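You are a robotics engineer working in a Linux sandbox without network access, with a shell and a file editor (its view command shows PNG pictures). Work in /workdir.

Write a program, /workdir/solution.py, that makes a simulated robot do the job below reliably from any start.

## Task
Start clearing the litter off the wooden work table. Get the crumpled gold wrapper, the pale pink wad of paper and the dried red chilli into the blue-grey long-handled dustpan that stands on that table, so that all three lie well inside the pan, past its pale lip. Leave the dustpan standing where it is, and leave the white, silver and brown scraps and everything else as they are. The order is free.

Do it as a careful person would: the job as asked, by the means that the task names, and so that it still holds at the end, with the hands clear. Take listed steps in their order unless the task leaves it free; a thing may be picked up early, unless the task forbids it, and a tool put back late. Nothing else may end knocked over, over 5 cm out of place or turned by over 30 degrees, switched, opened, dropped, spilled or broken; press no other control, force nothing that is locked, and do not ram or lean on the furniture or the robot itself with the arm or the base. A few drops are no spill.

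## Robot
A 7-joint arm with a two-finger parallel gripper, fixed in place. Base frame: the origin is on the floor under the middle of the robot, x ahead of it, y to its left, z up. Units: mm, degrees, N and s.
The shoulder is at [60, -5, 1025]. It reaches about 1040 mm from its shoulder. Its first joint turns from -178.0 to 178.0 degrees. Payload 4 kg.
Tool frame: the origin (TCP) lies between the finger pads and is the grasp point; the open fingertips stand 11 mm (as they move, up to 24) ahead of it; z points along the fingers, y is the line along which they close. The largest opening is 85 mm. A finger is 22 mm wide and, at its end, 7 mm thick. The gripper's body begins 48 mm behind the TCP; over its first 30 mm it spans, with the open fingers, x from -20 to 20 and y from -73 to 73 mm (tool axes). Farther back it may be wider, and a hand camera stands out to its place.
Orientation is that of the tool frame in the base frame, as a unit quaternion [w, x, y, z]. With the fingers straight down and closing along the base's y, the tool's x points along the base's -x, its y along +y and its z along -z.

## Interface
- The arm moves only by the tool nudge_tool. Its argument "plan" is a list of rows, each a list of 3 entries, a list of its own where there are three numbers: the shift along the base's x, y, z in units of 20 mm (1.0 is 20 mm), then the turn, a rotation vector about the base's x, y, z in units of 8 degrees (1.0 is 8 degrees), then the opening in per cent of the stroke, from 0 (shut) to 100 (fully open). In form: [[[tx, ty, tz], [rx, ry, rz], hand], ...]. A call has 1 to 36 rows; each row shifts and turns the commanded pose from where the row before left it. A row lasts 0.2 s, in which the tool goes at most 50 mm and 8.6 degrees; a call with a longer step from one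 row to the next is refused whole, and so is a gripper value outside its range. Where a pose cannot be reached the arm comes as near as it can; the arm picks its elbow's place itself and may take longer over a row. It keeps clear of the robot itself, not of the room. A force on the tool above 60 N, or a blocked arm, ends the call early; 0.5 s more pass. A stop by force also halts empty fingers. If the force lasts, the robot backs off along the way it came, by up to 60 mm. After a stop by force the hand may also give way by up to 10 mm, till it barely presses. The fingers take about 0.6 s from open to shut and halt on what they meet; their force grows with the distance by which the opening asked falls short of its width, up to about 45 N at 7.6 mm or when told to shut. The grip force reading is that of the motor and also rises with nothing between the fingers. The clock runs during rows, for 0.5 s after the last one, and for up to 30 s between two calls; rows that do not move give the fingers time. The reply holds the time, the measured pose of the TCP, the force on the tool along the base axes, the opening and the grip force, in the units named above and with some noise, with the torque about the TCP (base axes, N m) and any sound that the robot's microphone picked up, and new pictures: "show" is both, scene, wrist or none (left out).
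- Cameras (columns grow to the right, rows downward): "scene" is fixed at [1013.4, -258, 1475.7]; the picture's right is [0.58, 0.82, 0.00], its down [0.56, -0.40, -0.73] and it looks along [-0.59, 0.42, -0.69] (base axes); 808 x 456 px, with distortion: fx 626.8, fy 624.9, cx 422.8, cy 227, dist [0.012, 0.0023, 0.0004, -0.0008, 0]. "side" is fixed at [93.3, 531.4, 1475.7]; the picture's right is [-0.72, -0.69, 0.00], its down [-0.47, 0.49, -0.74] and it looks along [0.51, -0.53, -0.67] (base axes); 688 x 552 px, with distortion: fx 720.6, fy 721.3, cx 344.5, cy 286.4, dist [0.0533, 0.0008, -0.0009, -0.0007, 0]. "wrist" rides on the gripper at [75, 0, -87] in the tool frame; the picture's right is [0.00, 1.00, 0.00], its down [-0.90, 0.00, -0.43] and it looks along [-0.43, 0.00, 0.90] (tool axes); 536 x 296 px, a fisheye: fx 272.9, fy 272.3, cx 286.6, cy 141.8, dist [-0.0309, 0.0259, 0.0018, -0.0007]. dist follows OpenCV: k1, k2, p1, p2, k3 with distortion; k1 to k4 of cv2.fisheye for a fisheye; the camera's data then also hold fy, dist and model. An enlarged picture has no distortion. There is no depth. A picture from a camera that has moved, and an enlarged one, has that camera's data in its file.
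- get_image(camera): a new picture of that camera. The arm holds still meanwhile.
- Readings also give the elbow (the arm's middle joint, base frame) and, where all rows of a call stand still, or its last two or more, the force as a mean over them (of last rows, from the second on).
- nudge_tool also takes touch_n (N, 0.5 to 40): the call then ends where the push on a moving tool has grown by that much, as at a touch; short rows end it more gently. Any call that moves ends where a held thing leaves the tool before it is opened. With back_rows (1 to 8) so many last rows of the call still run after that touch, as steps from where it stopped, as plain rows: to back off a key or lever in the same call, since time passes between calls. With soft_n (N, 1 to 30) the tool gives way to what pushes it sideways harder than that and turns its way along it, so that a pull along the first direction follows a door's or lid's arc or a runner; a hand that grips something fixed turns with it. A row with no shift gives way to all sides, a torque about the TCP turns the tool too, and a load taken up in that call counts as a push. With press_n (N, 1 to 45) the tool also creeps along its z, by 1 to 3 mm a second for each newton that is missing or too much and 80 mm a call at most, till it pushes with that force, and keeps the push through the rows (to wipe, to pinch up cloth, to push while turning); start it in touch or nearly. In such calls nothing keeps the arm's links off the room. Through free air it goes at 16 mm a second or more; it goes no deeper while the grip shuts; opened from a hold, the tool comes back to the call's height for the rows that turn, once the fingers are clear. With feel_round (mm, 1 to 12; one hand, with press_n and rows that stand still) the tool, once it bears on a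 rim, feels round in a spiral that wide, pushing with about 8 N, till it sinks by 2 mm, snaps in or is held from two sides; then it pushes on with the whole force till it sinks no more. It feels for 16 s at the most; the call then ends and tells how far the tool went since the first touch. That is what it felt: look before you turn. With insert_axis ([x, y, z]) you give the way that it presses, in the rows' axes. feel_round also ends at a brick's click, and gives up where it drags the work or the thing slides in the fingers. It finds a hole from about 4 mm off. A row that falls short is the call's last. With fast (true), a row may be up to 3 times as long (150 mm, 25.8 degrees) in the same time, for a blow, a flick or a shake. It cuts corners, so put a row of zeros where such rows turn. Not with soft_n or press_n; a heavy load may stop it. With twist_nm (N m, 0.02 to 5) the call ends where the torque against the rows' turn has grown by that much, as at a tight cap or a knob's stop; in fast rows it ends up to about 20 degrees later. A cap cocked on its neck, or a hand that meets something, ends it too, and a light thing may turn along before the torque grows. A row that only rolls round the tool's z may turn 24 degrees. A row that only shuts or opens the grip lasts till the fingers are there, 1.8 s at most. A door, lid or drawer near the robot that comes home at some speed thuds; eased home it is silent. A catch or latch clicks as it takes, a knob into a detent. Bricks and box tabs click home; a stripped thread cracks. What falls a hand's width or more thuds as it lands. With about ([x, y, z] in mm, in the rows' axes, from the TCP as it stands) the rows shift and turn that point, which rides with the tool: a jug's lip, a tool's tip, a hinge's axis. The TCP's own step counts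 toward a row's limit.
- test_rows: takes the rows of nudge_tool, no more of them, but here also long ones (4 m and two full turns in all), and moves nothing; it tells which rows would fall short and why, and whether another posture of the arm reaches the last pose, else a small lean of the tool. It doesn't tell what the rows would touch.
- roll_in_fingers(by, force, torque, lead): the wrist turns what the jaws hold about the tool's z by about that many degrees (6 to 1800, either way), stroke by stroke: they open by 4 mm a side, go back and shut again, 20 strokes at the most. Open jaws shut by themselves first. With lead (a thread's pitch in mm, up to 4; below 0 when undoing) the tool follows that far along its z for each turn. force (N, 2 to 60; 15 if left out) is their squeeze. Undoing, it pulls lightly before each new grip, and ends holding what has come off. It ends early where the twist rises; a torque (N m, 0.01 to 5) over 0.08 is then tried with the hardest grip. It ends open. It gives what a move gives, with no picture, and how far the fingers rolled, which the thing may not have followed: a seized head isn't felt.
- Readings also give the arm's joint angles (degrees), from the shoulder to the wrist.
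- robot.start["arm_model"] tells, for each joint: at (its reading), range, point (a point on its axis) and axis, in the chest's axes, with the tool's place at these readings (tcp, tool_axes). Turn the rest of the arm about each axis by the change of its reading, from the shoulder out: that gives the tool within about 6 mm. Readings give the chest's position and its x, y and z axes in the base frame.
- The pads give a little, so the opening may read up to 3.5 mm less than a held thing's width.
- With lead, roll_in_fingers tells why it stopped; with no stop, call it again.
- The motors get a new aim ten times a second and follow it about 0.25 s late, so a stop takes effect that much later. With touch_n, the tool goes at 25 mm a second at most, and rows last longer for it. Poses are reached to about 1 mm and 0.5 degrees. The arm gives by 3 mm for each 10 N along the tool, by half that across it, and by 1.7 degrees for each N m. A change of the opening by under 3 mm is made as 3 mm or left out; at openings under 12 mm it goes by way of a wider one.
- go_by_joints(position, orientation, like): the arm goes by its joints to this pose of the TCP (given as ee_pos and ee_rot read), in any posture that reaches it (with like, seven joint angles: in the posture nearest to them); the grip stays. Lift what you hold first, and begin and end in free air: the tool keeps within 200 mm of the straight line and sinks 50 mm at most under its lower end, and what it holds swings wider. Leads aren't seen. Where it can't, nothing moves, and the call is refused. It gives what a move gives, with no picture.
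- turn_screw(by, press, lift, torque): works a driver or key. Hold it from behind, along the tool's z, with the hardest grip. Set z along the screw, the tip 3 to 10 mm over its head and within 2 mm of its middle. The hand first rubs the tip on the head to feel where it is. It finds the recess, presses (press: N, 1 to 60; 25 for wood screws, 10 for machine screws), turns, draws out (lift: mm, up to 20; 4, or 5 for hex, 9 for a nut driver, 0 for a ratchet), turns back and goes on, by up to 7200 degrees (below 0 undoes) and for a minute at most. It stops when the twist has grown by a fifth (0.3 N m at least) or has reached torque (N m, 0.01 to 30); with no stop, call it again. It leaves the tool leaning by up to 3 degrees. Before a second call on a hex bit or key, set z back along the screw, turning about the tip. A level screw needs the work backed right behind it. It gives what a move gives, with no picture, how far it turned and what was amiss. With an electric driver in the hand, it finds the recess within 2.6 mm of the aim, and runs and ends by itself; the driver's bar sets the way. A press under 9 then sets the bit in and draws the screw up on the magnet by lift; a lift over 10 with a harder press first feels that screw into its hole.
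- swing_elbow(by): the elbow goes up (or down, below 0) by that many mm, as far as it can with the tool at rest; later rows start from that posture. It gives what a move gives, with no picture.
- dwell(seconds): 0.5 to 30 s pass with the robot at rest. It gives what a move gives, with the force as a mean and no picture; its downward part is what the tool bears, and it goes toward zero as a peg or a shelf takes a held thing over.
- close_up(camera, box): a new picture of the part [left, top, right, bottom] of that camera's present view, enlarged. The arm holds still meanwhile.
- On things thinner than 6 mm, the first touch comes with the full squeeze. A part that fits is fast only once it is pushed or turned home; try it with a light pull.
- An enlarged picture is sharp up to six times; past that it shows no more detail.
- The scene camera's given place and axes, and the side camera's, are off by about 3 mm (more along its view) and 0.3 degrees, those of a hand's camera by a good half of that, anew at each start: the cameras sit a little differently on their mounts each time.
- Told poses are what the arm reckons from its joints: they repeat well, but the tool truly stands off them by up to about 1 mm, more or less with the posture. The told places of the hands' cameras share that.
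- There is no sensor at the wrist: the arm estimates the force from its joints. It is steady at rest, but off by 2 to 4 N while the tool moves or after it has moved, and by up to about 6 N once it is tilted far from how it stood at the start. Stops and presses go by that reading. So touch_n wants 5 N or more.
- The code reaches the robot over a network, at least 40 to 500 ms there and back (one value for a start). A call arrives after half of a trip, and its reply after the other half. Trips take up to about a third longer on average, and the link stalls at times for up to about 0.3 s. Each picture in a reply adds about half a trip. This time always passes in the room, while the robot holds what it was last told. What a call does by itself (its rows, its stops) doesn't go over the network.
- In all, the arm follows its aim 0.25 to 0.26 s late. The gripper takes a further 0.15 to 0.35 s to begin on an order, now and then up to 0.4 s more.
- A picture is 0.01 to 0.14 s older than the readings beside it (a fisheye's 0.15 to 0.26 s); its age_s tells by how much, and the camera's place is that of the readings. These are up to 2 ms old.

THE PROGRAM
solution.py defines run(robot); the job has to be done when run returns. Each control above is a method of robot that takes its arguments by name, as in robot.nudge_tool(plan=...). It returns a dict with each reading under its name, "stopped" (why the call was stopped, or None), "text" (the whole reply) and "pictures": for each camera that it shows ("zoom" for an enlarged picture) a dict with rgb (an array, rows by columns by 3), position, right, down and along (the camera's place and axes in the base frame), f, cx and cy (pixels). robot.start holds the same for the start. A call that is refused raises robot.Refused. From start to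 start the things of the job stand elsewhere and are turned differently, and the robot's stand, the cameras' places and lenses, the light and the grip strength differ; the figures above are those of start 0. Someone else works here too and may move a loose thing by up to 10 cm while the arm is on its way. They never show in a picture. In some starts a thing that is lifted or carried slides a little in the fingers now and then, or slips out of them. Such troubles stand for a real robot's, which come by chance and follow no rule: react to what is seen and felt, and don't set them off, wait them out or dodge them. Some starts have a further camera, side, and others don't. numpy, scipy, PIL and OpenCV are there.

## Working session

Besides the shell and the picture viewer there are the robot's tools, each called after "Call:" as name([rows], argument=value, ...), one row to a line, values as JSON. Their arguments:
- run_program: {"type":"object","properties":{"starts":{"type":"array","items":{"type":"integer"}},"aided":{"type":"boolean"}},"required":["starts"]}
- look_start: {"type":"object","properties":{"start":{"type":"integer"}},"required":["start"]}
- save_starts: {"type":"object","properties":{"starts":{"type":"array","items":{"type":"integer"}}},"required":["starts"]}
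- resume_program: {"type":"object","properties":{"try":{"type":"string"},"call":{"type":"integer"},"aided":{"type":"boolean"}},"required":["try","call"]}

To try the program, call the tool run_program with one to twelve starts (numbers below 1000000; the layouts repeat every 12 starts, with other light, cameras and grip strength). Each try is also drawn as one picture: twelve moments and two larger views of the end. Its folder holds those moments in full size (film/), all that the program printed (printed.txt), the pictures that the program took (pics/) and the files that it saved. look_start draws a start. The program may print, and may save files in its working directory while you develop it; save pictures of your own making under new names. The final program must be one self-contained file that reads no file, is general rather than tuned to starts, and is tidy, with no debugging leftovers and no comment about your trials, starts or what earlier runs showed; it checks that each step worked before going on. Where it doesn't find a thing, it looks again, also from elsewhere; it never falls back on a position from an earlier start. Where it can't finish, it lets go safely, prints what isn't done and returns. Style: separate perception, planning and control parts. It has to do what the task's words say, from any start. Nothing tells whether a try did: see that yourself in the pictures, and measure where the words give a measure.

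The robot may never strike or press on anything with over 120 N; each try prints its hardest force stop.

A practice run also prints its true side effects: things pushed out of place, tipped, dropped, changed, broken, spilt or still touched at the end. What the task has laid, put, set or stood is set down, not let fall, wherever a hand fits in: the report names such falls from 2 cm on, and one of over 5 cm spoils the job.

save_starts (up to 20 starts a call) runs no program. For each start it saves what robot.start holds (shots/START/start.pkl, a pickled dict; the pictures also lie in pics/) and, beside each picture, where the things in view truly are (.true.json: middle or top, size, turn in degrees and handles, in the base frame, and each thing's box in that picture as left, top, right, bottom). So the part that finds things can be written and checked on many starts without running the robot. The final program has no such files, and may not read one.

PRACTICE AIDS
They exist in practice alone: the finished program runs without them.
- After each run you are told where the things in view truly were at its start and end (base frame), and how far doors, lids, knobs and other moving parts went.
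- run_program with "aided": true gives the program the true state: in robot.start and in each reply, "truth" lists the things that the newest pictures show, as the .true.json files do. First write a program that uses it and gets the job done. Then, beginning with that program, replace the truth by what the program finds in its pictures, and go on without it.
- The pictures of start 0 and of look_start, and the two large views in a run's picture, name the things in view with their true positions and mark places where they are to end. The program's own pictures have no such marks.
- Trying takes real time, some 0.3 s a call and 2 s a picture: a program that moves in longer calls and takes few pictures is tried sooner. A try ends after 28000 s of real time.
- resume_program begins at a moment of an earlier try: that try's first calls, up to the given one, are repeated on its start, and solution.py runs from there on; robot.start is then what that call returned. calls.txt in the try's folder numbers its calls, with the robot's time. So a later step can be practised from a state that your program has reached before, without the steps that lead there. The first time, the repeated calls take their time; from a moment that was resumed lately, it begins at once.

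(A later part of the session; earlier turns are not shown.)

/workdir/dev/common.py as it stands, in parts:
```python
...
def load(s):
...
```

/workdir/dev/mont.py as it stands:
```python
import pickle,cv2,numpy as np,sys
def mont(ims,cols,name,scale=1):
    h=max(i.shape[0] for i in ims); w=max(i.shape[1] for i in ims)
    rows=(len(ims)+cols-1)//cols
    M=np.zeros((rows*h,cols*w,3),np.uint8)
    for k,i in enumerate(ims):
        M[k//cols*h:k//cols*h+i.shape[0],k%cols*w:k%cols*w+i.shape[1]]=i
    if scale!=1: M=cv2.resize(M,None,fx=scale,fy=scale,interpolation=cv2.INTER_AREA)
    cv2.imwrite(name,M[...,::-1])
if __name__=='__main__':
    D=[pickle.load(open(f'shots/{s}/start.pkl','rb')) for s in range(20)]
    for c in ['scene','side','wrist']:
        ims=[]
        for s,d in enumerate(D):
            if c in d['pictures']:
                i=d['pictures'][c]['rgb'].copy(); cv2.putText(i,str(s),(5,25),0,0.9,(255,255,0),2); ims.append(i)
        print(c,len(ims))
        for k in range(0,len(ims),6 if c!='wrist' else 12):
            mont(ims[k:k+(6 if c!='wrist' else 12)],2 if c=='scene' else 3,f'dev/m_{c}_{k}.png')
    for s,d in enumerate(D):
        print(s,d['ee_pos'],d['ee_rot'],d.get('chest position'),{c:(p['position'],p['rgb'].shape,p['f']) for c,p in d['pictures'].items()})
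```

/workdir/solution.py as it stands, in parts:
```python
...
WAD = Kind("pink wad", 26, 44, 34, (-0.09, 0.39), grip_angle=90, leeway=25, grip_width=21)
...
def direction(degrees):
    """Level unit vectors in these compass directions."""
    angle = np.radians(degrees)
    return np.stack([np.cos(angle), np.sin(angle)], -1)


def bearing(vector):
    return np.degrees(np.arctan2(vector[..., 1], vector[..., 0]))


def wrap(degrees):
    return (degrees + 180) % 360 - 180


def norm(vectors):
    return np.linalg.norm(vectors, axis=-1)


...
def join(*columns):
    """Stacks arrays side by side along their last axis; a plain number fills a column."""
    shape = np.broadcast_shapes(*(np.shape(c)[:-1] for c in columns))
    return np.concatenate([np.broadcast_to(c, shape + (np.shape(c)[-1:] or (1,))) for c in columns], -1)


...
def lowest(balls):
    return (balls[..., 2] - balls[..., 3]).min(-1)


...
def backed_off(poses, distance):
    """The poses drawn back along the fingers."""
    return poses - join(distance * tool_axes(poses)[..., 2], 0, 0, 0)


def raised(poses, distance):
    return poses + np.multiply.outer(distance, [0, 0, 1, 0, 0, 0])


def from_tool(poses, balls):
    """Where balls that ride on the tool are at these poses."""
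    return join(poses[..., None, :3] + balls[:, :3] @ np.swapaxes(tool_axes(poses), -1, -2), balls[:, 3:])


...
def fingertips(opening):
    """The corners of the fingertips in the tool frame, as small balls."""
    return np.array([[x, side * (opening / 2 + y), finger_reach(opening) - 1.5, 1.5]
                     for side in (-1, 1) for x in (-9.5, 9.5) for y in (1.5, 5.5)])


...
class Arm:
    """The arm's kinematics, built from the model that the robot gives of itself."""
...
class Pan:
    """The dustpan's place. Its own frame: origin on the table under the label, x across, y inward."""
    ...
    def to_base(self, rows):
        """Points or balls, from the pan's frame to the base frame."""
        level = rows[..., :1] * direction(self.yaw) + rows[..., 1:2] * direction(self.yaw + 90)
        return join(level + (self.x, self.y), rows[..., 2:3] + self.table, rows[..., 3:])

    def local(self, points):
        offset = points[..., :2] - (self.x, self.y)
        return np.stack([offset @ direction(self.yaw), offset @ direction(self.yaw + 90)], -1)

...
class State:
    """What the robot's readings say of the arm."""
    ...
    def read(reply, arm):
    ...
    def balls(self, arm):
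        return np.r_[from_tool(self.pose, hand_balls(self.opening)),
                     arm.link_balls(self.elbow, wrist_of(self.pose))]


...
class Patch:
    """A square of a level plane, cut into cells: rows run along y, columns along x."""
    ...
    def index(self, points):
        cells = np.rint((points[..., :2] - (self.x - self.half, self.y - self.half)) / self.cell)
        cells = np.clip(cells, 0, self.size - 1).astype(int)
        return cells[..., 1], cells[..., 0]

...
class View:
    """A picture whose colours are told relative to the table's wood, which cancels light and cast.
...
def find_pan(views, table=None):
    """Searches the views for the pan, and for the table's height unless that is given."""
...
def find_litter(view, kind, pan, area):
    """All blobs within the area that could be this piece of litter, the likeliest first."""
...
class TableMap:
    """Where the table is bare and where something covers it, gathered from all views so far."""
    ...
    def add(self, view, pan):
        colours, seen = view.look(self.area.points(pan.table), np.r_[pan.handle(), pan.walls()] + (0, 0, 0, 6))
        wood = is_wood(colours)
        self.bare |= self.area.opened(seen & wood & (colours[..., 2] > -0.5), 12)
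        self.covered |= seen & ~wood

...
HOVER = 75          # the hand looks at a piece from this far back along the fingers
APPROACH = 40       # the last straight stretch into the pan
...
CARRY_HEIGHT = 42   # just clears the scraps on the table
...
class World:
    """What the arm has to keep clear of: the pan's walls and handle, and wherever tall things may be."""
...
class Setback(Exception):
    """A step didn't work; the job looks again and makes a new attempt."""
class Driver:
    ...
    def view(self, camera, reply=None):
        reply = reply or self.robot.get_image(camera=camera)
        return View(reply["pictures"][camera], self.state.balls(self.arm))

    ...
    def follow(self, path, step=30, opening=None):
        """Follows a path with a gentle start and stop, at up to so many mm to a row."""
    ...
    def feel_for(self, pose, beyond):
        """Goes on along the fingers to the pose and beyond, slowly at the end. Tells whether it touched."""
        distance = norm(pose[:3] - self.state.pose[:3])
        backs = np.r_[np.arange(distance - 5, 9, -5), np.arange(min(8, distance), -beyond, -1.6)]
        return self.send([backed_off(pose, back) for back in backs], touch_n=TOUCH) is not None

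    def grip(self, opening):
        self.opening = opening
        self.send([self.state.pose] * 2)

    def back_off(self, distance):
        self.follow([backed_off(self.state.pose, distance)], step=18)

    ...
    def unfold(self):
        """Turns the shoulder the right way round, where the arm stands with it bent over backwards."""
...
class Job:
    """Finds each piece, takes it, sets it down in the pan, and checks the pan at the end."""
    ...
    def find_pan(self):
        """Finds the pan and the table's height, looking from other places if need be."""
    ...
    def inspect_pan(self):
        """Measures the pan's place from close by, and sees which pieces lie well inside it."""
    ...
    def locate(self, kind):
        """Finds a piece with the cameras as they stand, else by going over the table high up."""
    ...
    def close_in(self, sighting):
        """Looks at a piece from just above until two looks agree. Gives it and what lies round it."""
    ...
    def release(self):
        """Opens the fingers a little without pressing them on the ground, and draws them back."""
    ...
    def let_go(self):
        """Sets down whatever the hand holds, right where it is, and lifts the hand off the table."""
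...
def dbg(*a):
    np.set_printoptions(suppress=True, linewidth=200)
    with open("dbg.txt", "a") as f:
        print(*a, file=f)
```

View /tmp/a.png

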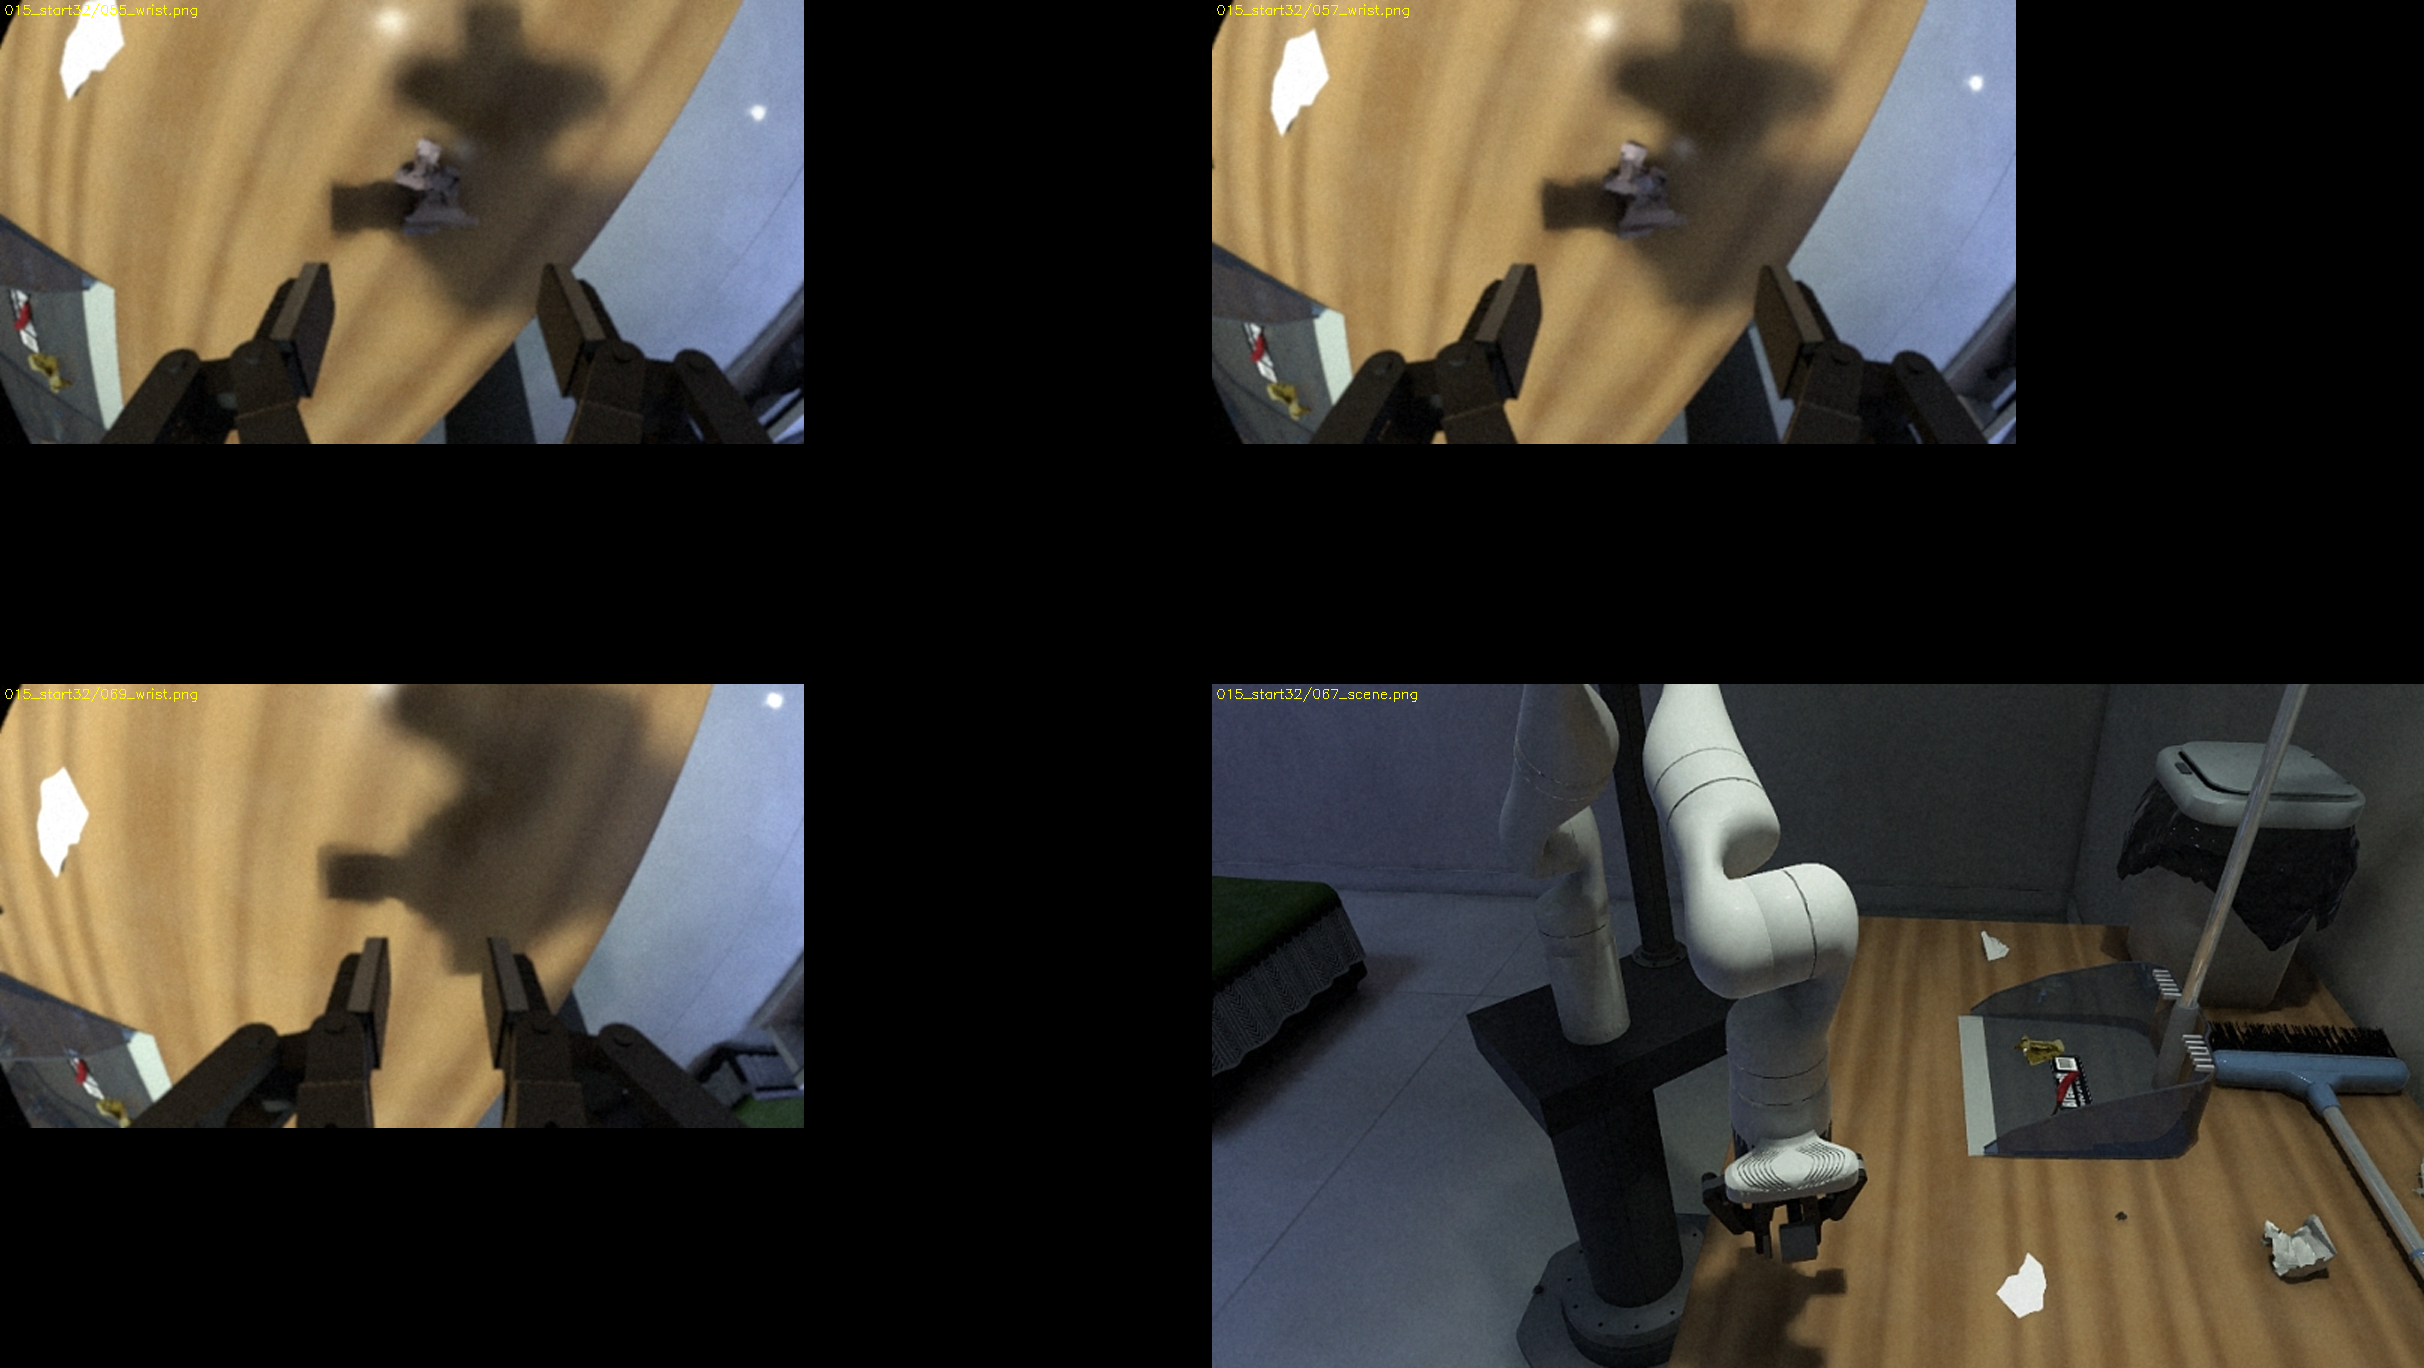

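```bash
cd /workdir; cat dev/exp3.py; cat /tmp/cfg3.py; cat dev/ed.py dev/sum.py; python3 - <<'E'
import json
for s in range(12):
    j=json.load(open(f'/workdir/shots/{s}/pics/000_scene.true.json')) if False else None
import glob
print(glob.glob('/workdir/shots/0/*'), glob.glob('/workdir/shots/0/pics/*'))
E
cat dev/common.py
```

```text
def run(robot):
    np.set_printoptions(precision=1, suppress=True, linewidth=200)
    job = Job(robot); d = job.driver
    job.find_pan(); d.unfold(); job.inspect_pan(); job.pan = replace(job.pan, table=780.3)
    last = {}
    orig = robot.nudge_tool
    class R:
        def __getattr__(self, n): return getattr(robot, n)
        def nudge_tool(self, **k):
            r = orig(**k); last['r'] = r; return r
    d.robot = R()
    def truth():
        for cam in ("wrist", "scene", "side"):
            if cam in robot.start["pictures"]:
                ts = [t for t in robot.get_image(camera=cam).get("truth", []) if t["name"] == "toffee wrapper" and "centre" in t]
                if ts: return ts[0]
    s = job.locate(WRAPPER); s, nb = job.close_in(s)
    home = job.pan.to_base(np.array([*HOME, 0.]))
    for n, (ang, across, tip, ask, pitch) in enumerate(TRIALS):
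        try:
            t0 = truth()
            if t0 is None or t0['centre'][2] < 770: dbg("EXP gone"); return
            c = np.array(t0['centre'][:2], float); yaw = t0['yaw']
            facing = bearing(c - job.arm.shoulder[:2])
            h = min((facing + wrap(yaw + ang + 90 + k - facing) for k in (0, 180)), key=lambda x: abs(x - facing))
            c = c + across * direction(yaw + ang + 90)
            lean = pitch * direction(yaw + ang + 90)
            pose = np.r_[c, 780.3 + 10, h, lean]
            pose = backed_off(pose, 18.4 - 10)
            pose = backed_off(pose, -(lowest(from_tool(pose, fingertips(85))) - 780.3))
            d.follow([raised(d.state.pose, max(0, 860 - d.state.pose[2])), backed_off(pose, HOVER)], opening=85)
            d.feel_for(pose, 22)
            felt = lowest(from_tool(d.state.pose, fingertips(d.state.opening)))
            d.back_off(felt - lowest(from_tool(d.state.pose, fingertips(60))) + tip)
            z0 = d.state.pose[2]
            d.grip(ask)
            w1, z1 = d.state.opening, d.state.pose[2]
            msg = f"EXP a{ang} x{across} tip{tip} ask{ask} p{pitch} tilt{t0['tilt']} z{t0['centre'][2]:.0f} felt{felt-780:.0f}| w{w1:.0f} dz{z1-z0:.1f} gf{last['r']['gripper_force']:.0f} "
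            try:
                d.follow([raised(d.state.pose, CARRY_HEIGHT)], step=12); msg += f"lift{d.state.opening:.0f} "
                top = np.r_[home[:2], d.state.pose[2], facing + 0 * d.state.pose[3], d.state.pose[4:]]
                top[3] = d.state.pose[3] + np.clip(facing - d.state.pose[3], -30, 30)
                lean_tool = direction([d.state.pose[3], d.state.pose[3] + 90]) @ d.state.pose[4:]
                top[4:] = lean_tool @ direction([top[3], top[3] + 90])
                d.follow([top + (50, 30, 0, 30, 0, 0), top], step=20)
                d.send([d.state.pose] * 25)
                t = truth()
                msg += f"carry{d.state.opening:.0f} tilt{t['tilt']} low{d.state.pose[2]-t['centre'][2]:.0f}"
                d.feel_for(np.r_[top[:2], z0, top[3:]], 6)
                job.release()
            except Setback as e:
                job.let_go(); t = truth()
                msg += f"LOST {str(e)[37:62]} flew{norm(np.subtract(t['centre'], t0['centre'])) if t else -1:.0f}"
            dbg(msg)
        except Setback as e:
            dbg("EXP setback", e); job.let_go()
HOME=(-60,-300)
TRIALS=[(a,x,0.8,0,0) for x in (0,4,-4,8,-8) for a in (10,0,20,-10,30)]
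def sub(path, old, new):
    s=open(path).read()
    assert s.count(old)==1, (path, old, s.count(old))
    open(path,'w').write(s.replace(old,new))
A,B,C,D=[f'/workdir/src/{n}.py' for n in('a_geometry','b_perception','c_planning','d_control')]
import sys,glob,re
for r in sorted(sum((glob.glob(f'/workdir/runs/{a}*') for a in sys.argv[1:]),[]),key=lambda r:(r.split('/')[-1][:3],int(r.split('start')[1]))):
    L=open(r+'/dbg.txt').read().splitlines(); o=[]; q=[]
    for l in L:
        if l.startswith('look'): k=l.split('[')[0].split()[-1][:4]; q.append(float(l.split(']')[1].split()[1])); sh=float(l.split('shift')[1].split()[0]); o+= [f'SHIFT{sh:.0f}'] if sh>30 else []
        elif l.startswith('felt'): z=float(l.split()[1]); o+=[f'felt{z-780:.0f}'] if abs(z-780.4)>1.5 else []
        elif l.startswith('grip'): o.append(f'{k}{float(l.split()[1]):.0f}')
        elif l.startswith('drop'): a=re.findall(r'\[(.*?)\]',l); o.append(f'>{float(l.split("]")[2].split()[0]):.0f}' + (f'(dz{float(a[1].split()[2]):.0f})' if abs(float(a[1].split()[2]))>3 else ''))
        elif l.startswith('SETBACK'): o.append('!!'+re.sub(r"the arm didn't get there: stopped in|the fingers|; the commanded.*one",'',l[8:])[:75])
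        elif l.startswith('track') and l.endswith('True'): o.append('PANMOVED')
        elif l.startswith('pan'): o.append('P'+l.split()[-1]+f'/{float(l.split("[")[1].split()[2])-780:.0f}')
        elif l.startswith('inpan'): o.append('i'+l.split()[-1]+('' if float(l.split()[-2])>0.6 else 'q'+l.split()[-2]))
    print(r.split('/')[-1],' '.join(o),f'minq{min(q,default=0)}')
['/workdir/shots/0/start.pkl', '/workdir/shots/0/pics'] ['/workdir/shots/0/pics/000_wrist.true.json', '/workdir/shots/0/pics/000_scene.png', '/workdir/shots/0/pics/000_side.true.json', '/workdir/shots/0/pics/000_wrist.json', '/workdir/shots/0/pics/000_scene.json', '/workdir/shots/0/pics/000_scene.true.json', '/workdir/shots/0/pics/000_wrist.png', '/workdir/shots/0/pics/000_side.json', '/workdir/shots/0/pics/000_side.png']
import pickle,json,glob,cv2,numpy as np,os,sys
sys.path.insert(0,'/workdir'); sys.path.insert(0,'/workdir/dev')
from mont import mont
def load(s):
    d=pickle.load(open(f'/workdir/shots/{s}/start.pkl','rb'))
    T={}
    for f in sorted(glob.glob(f'/workdir/shots/{s}/pics/*.true.json')):
        for t in json.load(open(f))['things']:
            n=t['name']
            if n=='blue dustpan' and 'top' in t: n='pan'
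            if n=='paper wad' and t['size'][2]>27: n='white wad'
            T[n]=t
    return d,T
def project(p,P):
    P=np.asarray(P,float); d=P-p['position']
    X=d@p['right'];Y=d@p['down'];Z=d@p['along']
    k=p.get('dist'); m=p.get('model')
    if m=='fisheye':
        r=np.hypot(X,Y)+1e-9; th=np.arctan2(r,Z); t2=th*th
        s=th*(1+t2*(k[0]+t2*(k[1]+t2*(k[2]+t2*k[3]))))/r
        x=X*s;y=Y*s
    else:
        Z=np.maximum(Z,1e-3);x=X/Z;y=Y/Z
        if k is not None:
            r2=x*x+y*y; g=1+r2*(k[0]+r2*(k[1]+r2*k[4]))
            x,y=x*g+2*k[2]*x*y+k[3]*(r2+2*x*x),y*g+k[2]*(r2+2*y*y)+2*k[3]*x*y
    return np.stack([p['f']*x+p['cx'],p.get('fy',p['f'])*y+p['cy']],-1)
def ortho(p,c,yaw,z,w,h,res):
    a=np.radians(yaw); ex=np.array([np.cos(a),np.sin(a),0]); ey=np.array([-np.sin(a),np.cos(a),0])
    u=(np.arange(int(w/res))+.5)*res-w/2; v=h/2-(np.arange(int(h/res))+.5)*res
    U,V=np.meshgrid(u,v)
    P=np.array([c[0],c[1],z])+U[...,None]*ex+V[...,None]*ey
    q=project(p,P).astype(np.float32)
    return cv2.remap(p['rgb'],q[...,0],q[...,1],cv2.INTER_CUBIC)
```

```bash
cd /workdir; cat > dev/exp4.py <<'E'
def run(robot):
    np.set_printoptions(precision=1, suppress=True, linewidth=200)
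    rng = np.random.default_rng(int(robot.start["pictures"]["scene"]["rgb"].sum()) % 100000)
    job = Job(robot); d = job.driver
    job.find_pan(); d.unfold(); job.inspect_pan(); job.pan = replace(job.pan, table=780.3)
    last = {}
    orig = robot.nudge_tool
    class R:
        def __getattr__(self, n): return getattr(robot, n)
        def nudge_tool(self, **k):
            r = orig(**k); last['r'] = r; return r
    d.robot = R()
    def truth(near):
        for cam in ("wrist", "scene", "side"):
            if cam in robot.start["pictures"]:
                r = robot.get_image(camera=cam); last['img'] = r; last['cam'] = cam
                ts = [t for t in r.get("truth", []) if t["name"] == "paper wad" and "centre" in t and t["size"][2] <= 27]
                if ts: return ts[0]
    s = job.locate(WAD); s, nb = job.close_in(s)
    home = job.pan.to_base(np.array([*HOME, 0.]))
    for n in range(N):
        ang, across, mode = TRIAL(rng, n)
        try:
            t0 = truth(None)
            if t0 is None or t0['centre'][2] < 770: dbg("EXP gone"); return
            c = np.array(t0['centre'][:2], float); yaw = t0['yaw']
            per = ""
            if last['cam'] == 'wrist':
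                f = find_litter(d.view('wrist', last['img']), WAD, job.pan, Patch(*c, 100, 1.2))
                if f:
                    o = direction([yaw, yaw + 90]) @ (f[0].centre[:2] - c)
                    per = f" pax{wrap(2 * (f[0].axis - yaw)) / 2:.0f} px{o[0]:.1f} py{o[1]:.1f} q{f[0].quality:.2f}"
            facing = bearing(c - job.arm.shoulder[:2])
            h = min((facing + wrap(yaw + ang + 90 + k - facing) for k in (0, 180)), key=lambda x: abs(x - facing))
            c = c + across * direction(yaw + ang + 90)
            pose = np.r_[c, 780.3 + 10, h, 0, 0]
            pose = backed_off(pose, -(lowest(from_tool(pose, fingertips(70))) - 780.3))
            d.follow([raised(d.state.pose, max(0, 860 - d.state.pose[2])), backed_off(pose, HOVER)], opening=70)
            d.feel_for(pose, 22)
            felt = lowest(from_tool(d.state.pose, fingertips(d.state.opening)))
            d.back_off(felt - lowest(from_tool(d.state.pose, fingertips(21))) + 0.8)
            z0 = d.state.pose[2]
            seq = ""
            if mode == 'slow':
                for w in np.arange(52, 11, -3.3):
                    d.grip(w)
                    if d.state.opening > w + 0.7: seq += f"{w:.0f}:{d.state.opening:.1f}/{last['r']['gripper_force']:.0f},"
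            d.grip(0)
            w1, z1 = d.state.opening, d.state.pose[2]
            msg = f"EXP a{ang:.0f} x{across:.1f} {mode} tilt{t0['tilt']} z{t0['centre'][2]:.1f} felt{felt-780:.0f}{per} | w{w1:.1f} dz{z1-z0:.1f} "
            try:
                if not d.holding: raise Setback("." * 37 + "nothing")
                d.follow([raised(d.state.pose, CARRY_HEIGHT)], step=12); msg += f"lift{d.state.opening:.1f} "
                top = np.r_[home[:2], d.state.pose[2], 0, 0, 0]
                top[3] = d.state.pose[3] + np.clip(facing - d.state.pose[3], -30, 30)
                d.follow([top + (50, 30, 0, 30, 0, 0), top], step=20)
                msg += f"carry{d.state.opening:.1f} "
                d.feel_for(np.r_[top[:2], z0, top[3:]], 6)
                job.release()
                d.back_off(HOVER - APPROACH)
            except Setback as e:
                job.let_go(); t = truth(None)
                msg += f"LOST {str(e)[37:62]} flew{norm(np.subtract(t['centre'], t0['centre'])) if t else -1:.0f}"
            dbg(msg, seq)
        except Setback as e:
            dbg("EXP setback", e); job.let_go()
E
cat > /tmp/cfg4.py <<'E'
HOME=(-60,-300)
N=24
def TRIAL(rng,n):
    if n==0: return 90,0,'slow'
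    return rng.uniform(0,180), rng.uniform(-3,3), ('slow','fast')[n%3==2]
E
cat src/*.py /tmp/cfg4.py dev/exp4.py > solution.py; python3 -c "import solution"; python3 - <<'E'
import sys; sys.path.insert(0,'/workdir/dev')
from common import *
for s in range(12):
    d,T=load(s); print(s, T['paper wad'])
E
```

```text
0 {'name': 'paper wad', 'centre': [665.0, 6.0, 793.0], 'size': [48.0, 36.0, 26.0], 'yaw': -177.0, 'tilt': 0, 'foot_top_z': [780.0, 806.0], 'box': [405, 172, 428, 199]}
1 {'name': 'paper wad', 'centre': [622.0, 112.0, 793.0], 'size': [48.0, 36.0, 26.0], 'yaw': 113.0, 'tilt': 0, 'foot_top_z': [780.0, 806.0], 'box': [348, 174, 378, 197]}
2 {'name': 'paper wad', 'centre': [604.0, -95.0, 793.0], 'size': [48.0, 36.0, 26.0], 'yaw': -94.0, 'tilt': 0, 'foot_top_z': [780.0, 806.0], 'box': [82, 221, 100, 241]}
3 {'name': 'paper wad', 'centre': [514.0, -474.0, 793.0], 'size': [48.0, 36.0, 26.0], 'yaw': 136.0, 'tilt': 0, 'foot_top_z': [780.0, 806.0], 'box': [0, 80, 17, 103]}
4 {'name': 'paper wad', 'centre': [694.0, -44.0, 793.0], 'size': [48.0, 36.0, 26.0], 'yaw': 141.0, 'tilt': 0, 'foot_top_z': [780.0, 806.0]}
5 {'name': 'paper wad', 'centre': [541.0, 101.0, 793.0], 'size': [48.0, 36.0, 26.0], 'yaw': -15.0, 'tilt': 0, 'foot_top_z': [780.0, 806.0], 'box': [245, 131, 268, 160]}
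6 {'name': 'paper wad', 'centre': [665.0, -139.0, 793.0], 'size': [48.0, 36.0, 26.0], 'yaw': -106.0, 'tilt': 0, 'foot_top_z': [780.0, 806.0], 'box': [78, 231, 92, 247]}
7 {'name': 'paper wad', 'centre': [800.0, -18.0, 793.0], 'size': [48.0, 36.0, 26.0], 'yaw': 53.0, 'tilt': 0, 'foot_top_z': [780.0, 806.0]}
8 {'name': 'paper wad', 'centre': [613.0, -71.0, 793.0], 'size': [48.0, 36.0, 26.0], 'yaw': 179.0, 'tilt': 0, 'foot_top_z': [780.0, 806.0], 'box': [158, 173, 180, 195]}
9 {'name': 'paper wad', 'centre': [713.0, -178.0, 793.0], 'size': [48.0, 36.0, 26.0], 'yaw': 134.0, 'tilt': 0, 'foot_top_z': [780.0, 806.0], 'box': [143, 203, 154, 219]}
10 {'name': 'paper wad', 'centre': [675.0, -170.0, 793.0], 'size': [48.0, 36.0, 26.0], 'yaw': 151.0, 'tilt': 0, 'foot_top_z': [780.0, 806.0], 'box': [204, 189, 229, 214]}
11 {'name': 'paper wad', 'centre': [819.0, 109.0, 793.0], 'size': [48.0, 36.0, 26.0], 'yaw': 126.0, 'tilt': 0, 'foot_top_z': [780.0, 806.0]}
```

Call:
run_program(starts=[23,35,47,11], aided=true)

```text
start 23: the program ran to its end; ended at 58 s after 55 calls; force stops 0; side effects: none; picture: runs/016_start23/film.png
truly, at the start (base frame, mm): paper wad middle [819.0, 109.0, 793.0], turned 126.0 degrees; blue dustpan top [636.0, 325.0, 783.0], turned -45.0 degrees; toffee wrapper middle [319.0, 291.0, 791.0], turned 19.0 degrees; dried chilli middle [316.0, 159.0, 786.0], turned 93.0 degrees; paper wad middle [368.0, 495.0, 796.0], turned 10.0 degrees; grey bin lid button middle [538.0, 616.0, 1079.0], slid to -0.0 (shut 0.0, open 4.0); foil shred middle [495.0, 453.0, 783.0], turned -68.0 degrees; blue dustpan middle [669.0, 358.0, 1223.0], turned -45.0 degrees
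truly, at the end (base frame, mm): paper wad middle [819.0, 109.0, 793.0], turned 126.0 degrees; blue dustpan top [636.0, 325.0, 783.0], turned -45.0 degrees; toffee wrapper middle [319.0, 291.0, 791.0], turned 19.0 degrees; dried chilli middle [316.0, 159.0, 786.0], turned 93.0 degrees; paper scrap middle [788.0, 53.0, 781.0], its own corners [[814.0, 44.0, 780.0], [802.0, 66.0, 783.0], [768.0, 80.0, 786.0], [776.0, 26.0, 780.0]], 100% lying open; seed husk middle [799.0, 191.0, 783.0], turned 73.0 degrees; milk biscuit wrapper middle [990.0, 71.0, 797.0], turned -131.0 degrees; seed husk middle [891.0, -71.0, 783.0], turned -21.0 degrees; paper wad middle [933.0, 269.0, 797.0], turned 135.0 degrees; paper strip middle [1068.0, 191.0, 781.0], its own corners [[1083.0, 207.0, 780.0], [1039.0, 185.0, 782.0], [1039.0, 174.0, 782.0], [1097.0, 191.0, 780.0]], 100% lying open; blue dustpan middle [669.0, 358.0, 1223.0], turned -45.0 degrees; paper crumb middle [1078.0, -39.0, 785.0], turned -115.0 degrees; blue broom middle [1152.0, 205.0, 797.0], turned 45.0 degrees; seed husk middle [1082.0, 361.0, 783.0], turned 26.0 degrees; bristles middle [729.0, 507.0, 810.0], turned to -0.9 degrees (shut -50.0, open 50.0); bristles middle [729.0, 508.0, 790.0], turned to 0.0 degrees (shut -50.0, open 50.0)
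truly, parts that move: grey bin lid button slides from 0 (shut) to 4 (open) mm: -0 at the start, -0 to -0 on the way, -0 at the end; grey bin lid turns from 0 (shut) to 92 (open) degrees: 0.8 at the start, 0.8 to 0.8 on the way, 0.8 at the end; bristles turns from -50 (shut) to 50 (open) degrees: -0.9 at the start, -0.9 to -0.9 on the way, -0.9 at the end; bristles turns from -50 (shut) to 50 (open) degrees: 0 at the start, 0 to 0 on the way, 0 at the end

start 35: the program ran to its end; ended at 63 s after 55 calls; force stops 0; side effects: none; picture: runs/016_start35/film.png
truly, at the start (base frame, mm): paper wad middle [819.0, 109.0, 793.0], turned 126.0 degrees; blue dustpan top [636.0, 325.0, 783.0], turned -45.0 degrees; toffee wrapper middle [319.0, 291.0, 791.0], turned 19.0 degrees; dried chilli middle [316.0, 159.0, 786.0], turned 92.0 degrees; paper scrap middle [788.0, 53.0, 781.0], its own corners [[814.0, 44.0, 780.0], [802.0, 66.0, 783.0], [768.0, 80.0, 786.0], [776.0, 26.0, 780.0]], 100% lying open; left work table drawer middle [505.0, 211.0, 662.0], slid to 0.0 (shut 0.0, open 330.0); seed husk middle [799.0, 191.0, 783.0], turned 73.0 degrees; seed husk middle [891.0, -71.0, 783.0], turned -21.0 degrees
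truly, at the end (base frame, mm): paper wad middle [819.0, 109.0, 793.0], turned 126.0 degrees; blue dustpan top [636.0, 325.0, 783.0], turned -45.0 degrees; toffee wrapper middle [319.0, 291.0, 791.0], turned 19.0 degrees; dried chilli middle [316.0, 159.0, 786.0], turned 92.0 degrees; paper scrap middle [788.0, 53.0, 781.0], its own corners [[814.0, 44.0, 780.0], [802.0, 66.0, 783.0], [768.0, 80.0, 786.0], [776.0, 26.0, 780.0]], 100% lying open; seed husk middle [799.0, 191.0, 783.0], turned 73.0 degrees; milk biscuit wrapper middle [990.0, 71.0, 797.0], turned -131.0 degrees; seed husk middle [891.0, -71.0, 783.0], turned -21.0 degrees; paper wad middle [933.0, 269.0, 797.0], turned 135.0 degrees; paper strip middle [1068.0, 191.0, 781.0], its own corners [[1083.0, 207.0, 780.0], [1039.0, 185.0, 782.0], [1039.0, 174.0, 782.0], [1097.0, 191.0, 780.0]], 100% lying open; blue dustpan middle [669.0, 358.0, 1223.0], turned -45.0 degrees; paper crumb middle [1078.0, -39.0, 785.0], turned -115.0 degrees; blue broom middle [1152.0, 205.0, 797.0], turned 45.0 degrees; bristles middle [729.0, 507.0, 810.0], turned to -0.9 degrees (shut -50.0, open 50.0); bristles middle [729.0, 508.0, 790.0], turned to 0.0 degrees (shut -50.0, open 50.0); bristles middle [769.0, 548.0, 810.0], turned to -0.9 degrees (shut -50.0, open 50.0)
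truly, parts that move: left work table drawer slides from 0 (shut) to 330 (open) mm: 0 at the start, 0 to 0 on the way, 0 at the end; grey bin lid button slides from 0 (shut) to 4 (open) mm: -0 at the start, -0 to -0 on the way, -0 at the end; bristles turns from -50 (shut) to 50 (open) degrees: -0.9 at the start, -0.9 to -0.9 on the way, -0.9 at the end; bristles turns from -50 (shut) to 50 (open) degrees: 0 at the start, 0 to 0 on the way, 0 at the end; bristles turns from -50 (shut) to 50 (open) degrees: -0.9 at the start, -0.9 to -0.9 on the way, -0.9 at the end

start 47: the program ran to its end; ended at 65 s after 57 calls; force stops 0; side effects: none; picture: runs/016_start47/film.png
truly, at the start (base frame, mm): paper wad middle [819.0, 109.0, 793.0], turned 126.0 degrees; blue dustpan top [636.0, 325.0, 783.0], turned -45.0 degrees; toffee wrapper middle [319.0, 291.0, 791.0], turned 19.0 degrees; dried chilli middle [316.0, 159.0, 786.0], turned 92.0 degrees
truly, at the end (base frame, mm): paper wad middle [819.0, 109.0, 793.0], turned 126.0 degrees; blue dustpan top [636.0, 325.0, 783.0], turned -45.0 degrees; toffee wrapper middle [319.0, 291.0, 791.0], turned 19.0 degrees; dried chilli middle [316.0, 159.0, 786.0], turned 92.0 degrees; paper scrap middle [788.0, 53.0, 781.0], its own corners [[814.0, 44.0, 780.0], [802.0, 66.0, 783.0], [768.0, 80.0, 786.0], [776.0, 26.0, 780.0]], 100% lying open; seed husk middle [799.0, 191.0, 783.0], turned 73.0 degrees; milk biscuit wrapper middle [990.0, 71.0, 797.0], turned -131.0 degrees; seed husk middle [891.0, -71.0, 783.0], turned -21.0 degrees; paper wad middle [933.0, 269.0, 797.0], turned 135.0 degrees; paper strip middle [1068.0, 191.0, 781.0], its own corners [[1083.0, 207.0, 780.0], [1039.0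, 185.0, 782.0], [1039.0, 174.0, 782.0], [1097.0, 191.0, 780.0]], 100% lying open; blue dustpan middle [669.0, 358.0, 1223.0], turned -45.0 degrees; paper crumb middle [1078.0, -39.0, 785.0], turned -115.0 degrees; blue broom middle [1152.0, 205.0, 797.0], turned 45.0 degrees; bristles middle [729.0, 507.0, 810.0], turned to -0.9 degrees (shut -50.0, open 50.0); bristles middle [729.0, 508.0, 790.0], turned to 0.0 degrees (shut -50.0, open 50.0); bristles middle [769.0, 548.0, 810.0], turned to -0.9 degrees (shut -50.0, open 50.0)
truly, parts that move: grey bin lid button slides from 0 (shut) to 4 (open) mm: -0 at the start, -0 to -0 on the way, -0 at the end; bristles turns from -50 (shut) to 50 (open) degrees: -0.9 at the start, -0.9 to -0.9 on the way, -0.9 at the end; bristles turns from -50 (shut) to 50 (open) degrees: 0 at the start, 0 to 0 on the way, 0 at the end; bristles turns from -50 (shut) to 50 (open) degrees: -0.9 at the start, -0.9 to -0.9 on the way, -0.9 at the end

start 11: the program ran to its end; ended at 74 s after 55 calls; force stops 0; side effects: none; picture: runs/016_start11/film.png
truly, at the start (base frame, mm): paper wad middle [819.0, 109.0, 793.0], turned 126.0 degrees; blue dustpan top [636.0, 325.0, 783.0], turned -45.0 degrees; toffee wrapper middle [319.0, 291.0, 791.0], turned 19.0 degrees; dried chilli middle [316.0, 159.0, 786.0], turned 92.0 degrees; paper wad middle [368.0, 495.0, 796.0], turned 10.0 degrees; grey bin lid button middle [538.0, 616.0, 1079.0], slid to -0.0 (shut 0.0, open 4.0); foil shred middle [495.0, 453.0, 783.0], turned -68.0 degrees
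truly, at the end (base frame, mm): paper wad middle [819.0, 109.0, 793.0], turned 126.0 degrees; blue dustpan top [636.0, 325.0, 783.0], turned -45.0 degrees; toffee wrapper middle [319.0, 291.0, 791.0], turned 19.0 degrees; dried chilli middle [316.0, 159.0, 786.0], turned 92.0 degrees; paper scrap middle [788.0, 53.0, 781.0], its own corners [[814.0, 44.0, 780.0], [802.0, 66.0, 783.0], [768.0, 80.0, 786.0], [776.0, 26.0, 780.0]], 100% lying open; seed husk middle [799.0, 191.0, 783.0], turned 73.0 degrees; milk biscuit wrapper middle [990.0, 71.0, 797.0], turned -131.0 degrees; seed husk middle [891.0, -71.0, 783.0], turned -21.0 degrees; paper wad middle [933.0, 269.0, 797.0], turned 135.0 degrees; blue dustpan middle [669.0, 358.0, 1223.0], turned -45.0 degrees; paper crumb middle [1078.0, -39.0, 785.0], turned -115.0 degrees; blue broom middle [1152.0, 205.0, 797.0], turned 45.0 degrees; left work table drawer middle [505.0, 211.0, 662.0], slid to 0.0 (shut 0.0, open 330.0); bristles middle [729.0, 507.0, 810.0], turned to -0.9 degrees (shut -50.0, open 50.0); bristles middle [729.0, 508.0, 790.0], turned to 0.0 degrees (shut -50.0, open 50.0); foil wrapper middle [987.0, 476.0, 789.0], turned -84.0 degrees
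truly, parts that move: grey bin lid button slides from 0 (shut) to 4 (open) mm: -0 at the start, -0 to -0 on the way, -0 at the end; left work table drawer slides from 0 (shut) to 330 (open) mm: 0 at the start, 0 to 0 on the way, 0 at the end; bristles turns from -50 (shut) to 50 (open) degrees: -0.9 at the start, -0.9 to -0.9 on the way, -0.9 at the end; bristles turns from -50 (shut) to 50 (open) degrees: 0 at the start, 0 to 0 on the way, 0 at the end; bristles turns from -50 (shut) to 50 (open) degrees: -0.9 at the start, -0.9 to -0.9 on the way, -0.9 at the end; bristles turns from -50 (shut) to 50 (open) degrees: -0.9 at the start, -0.9 to -0.9 on the way, -0.9 at the end
```

```bash
cd /workdir; cat runs/016_start23/dbg.txt | cut -c1-200 | head -20; cat runs/016_start23/printed.txt
```

```text
travel 0 [ 507.  253. 1150.  135.    0.    0.] maxz 1150.0
pan [633.4 326.6 787.6 315. ] 0.93
track scene [638.4 324.4 780.3 315.6] 0.92 7 False
travel 0 [816. 116. 806. -29. -17.  10.] maxz 1150.0
look pink wad [818.1 113.2 793.3] 121 0.99 shift 2.0 op 63 cost 9.9 94
travel 0 [816. 118. 806. -39. -17.  11.] maxz 877.0
look pink wad [818.1 112.3 793.3] 117 0.98 shift 0.9 op 63 cost 10.4 122
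EXP setback the arm didn't get there: it fell short
EXP setback the arm didn't get there: it fell short
EXP setback the arm didn't get there: it fell short
EXP setback the arm didn't get there: it fell short
EXP setback the arm didn't get there: it fell short
EXP setback the arm didn't get there: it fell short
EXP setback the arm didn't get there: it fell short
EXP setback the arm didn't get there: it fell short
EXP setback the arm didn't get there: it fell short
EXP setback the arm didn't get there: it fell short
EXP setback the arm didn't get there: it fell short
EXP setback the arm didn't get there: it fell short
EXP setback the arm didn't get there: it fell short
```

```bash
cd /workdir; python3 - <<'E'
import sys; sys.path.insert(0,'/workdir/dev')
from common import *
import solution as S
for s in range(12):
    d,T=load(s); p=T['pan']; pan=S.Pan(p['top'][0],p['top'][1],780,p['yaw'])
    arm=S.Arm(d); st=S.State.read(d,arm); tm=S.TableMap()
    for n,pic in d['pictures'].items(): tm.add(S.View(pic,st.balls(arm)),pan)
    w=S.World(arm,pan,tm)
    out=[]
    for n in ('paper wad','toffee wrapper','dried chilli'):
        if n in T:
            c=np.array(T[n]['centre']); out.append(f"{n} local {pan.local(c).round()} edge {w.within_table[w.area.index(c)]:.0f} r {np.hypot(*(c-arm.shoulder)[:2]):.0f}")
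    print(s,' | '.join(out))
E
```

```text
0 paper wad local [ 246. -205.] edge 189 r 605 | toffee wrapper local [  68. -239.] edge 158 r 468 | dried chilli local [  13. -279.] edge 119 r 406
1 paper wad local [ 191. -211.] edge 186 r 573 | toffee wrapper local [ -42. -346.] edge 53 r 351 | dried chilli local [ -91. -206.] edge 191 r 482
2 paper wad local [ 274. -371.] edge 25 r 552 | toffee wrapper local [   9. -177.] edge 221 r 544 | dried chilli local [  -7. -311.] edge 84 r 414
3 paper wad local [ 204. -166.] edge 240 r 656 | toffee wrapper local [-332. -347.] edge 14 r 280 | dried chilli local [ 227. -291.] edge 115 r 596
4 paper wad local [ 302. -220.] edge 179 r 636 | toffee wrapper local [-355. -216.] edge 60 r 457 | dried chilli local [-128. -305.] edge 95 r 336
5 paper wad local [ 141. -226.] edge 172 r 491 | toffee wrapper local [ -18. -354.] edge 49 r 304 | dried chilli local [ 206. -110.] edge 287 r 624
6 paper wad local [ 349. -308.] edge 84 r 621 | toffee wrapper local [-217. -351.] edge 42 r 288 | dried chilli local [ -74. -364.] edge 32 r 292
7 paper wad local [-260.  212.] edge 221 r 740 | toffee wrapper local [214. 341.] edge 60 r 356 | dried chilli local [ 98. 363.] edge 42 r 385
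8 paper wad local [ 314. -297.] edge 98 r 558 | toffee wrapper local [-301. -243.] edge 123 r 431 | dried chilli local [  21. -218.] edge 172 r 445
9 paper wad local [ 460. -302.] edge 91 r 677 | toffee wrapper local [-349. -355.] edge 39 r 359 | dried chilli local [ 182. -124.] edge 266 r 600
10 paper wad local [ 378. -322.] edge 77 r 638 | toffee wrapper local [-347. -209.] edge 74 r 461 | dried chilli local [  48. -354.] edge 46 r 362
11 paper wad local [282. -23.] edge 154 r 767 | toffee wrapper local [-200. -248.] edge 154 r 390 | dried chilli local [-109. -344.] edge 60 r 301
```

```bash
cd /workdir; sed -i 's/HOME=.*/HOME=(120,-235)/' /tmp/cfg4.py; cat src/*.py /tmp/cfg4.py dev/exp4.py > solution.py; python3 -c "import solution"
```

```text
(no output)
```

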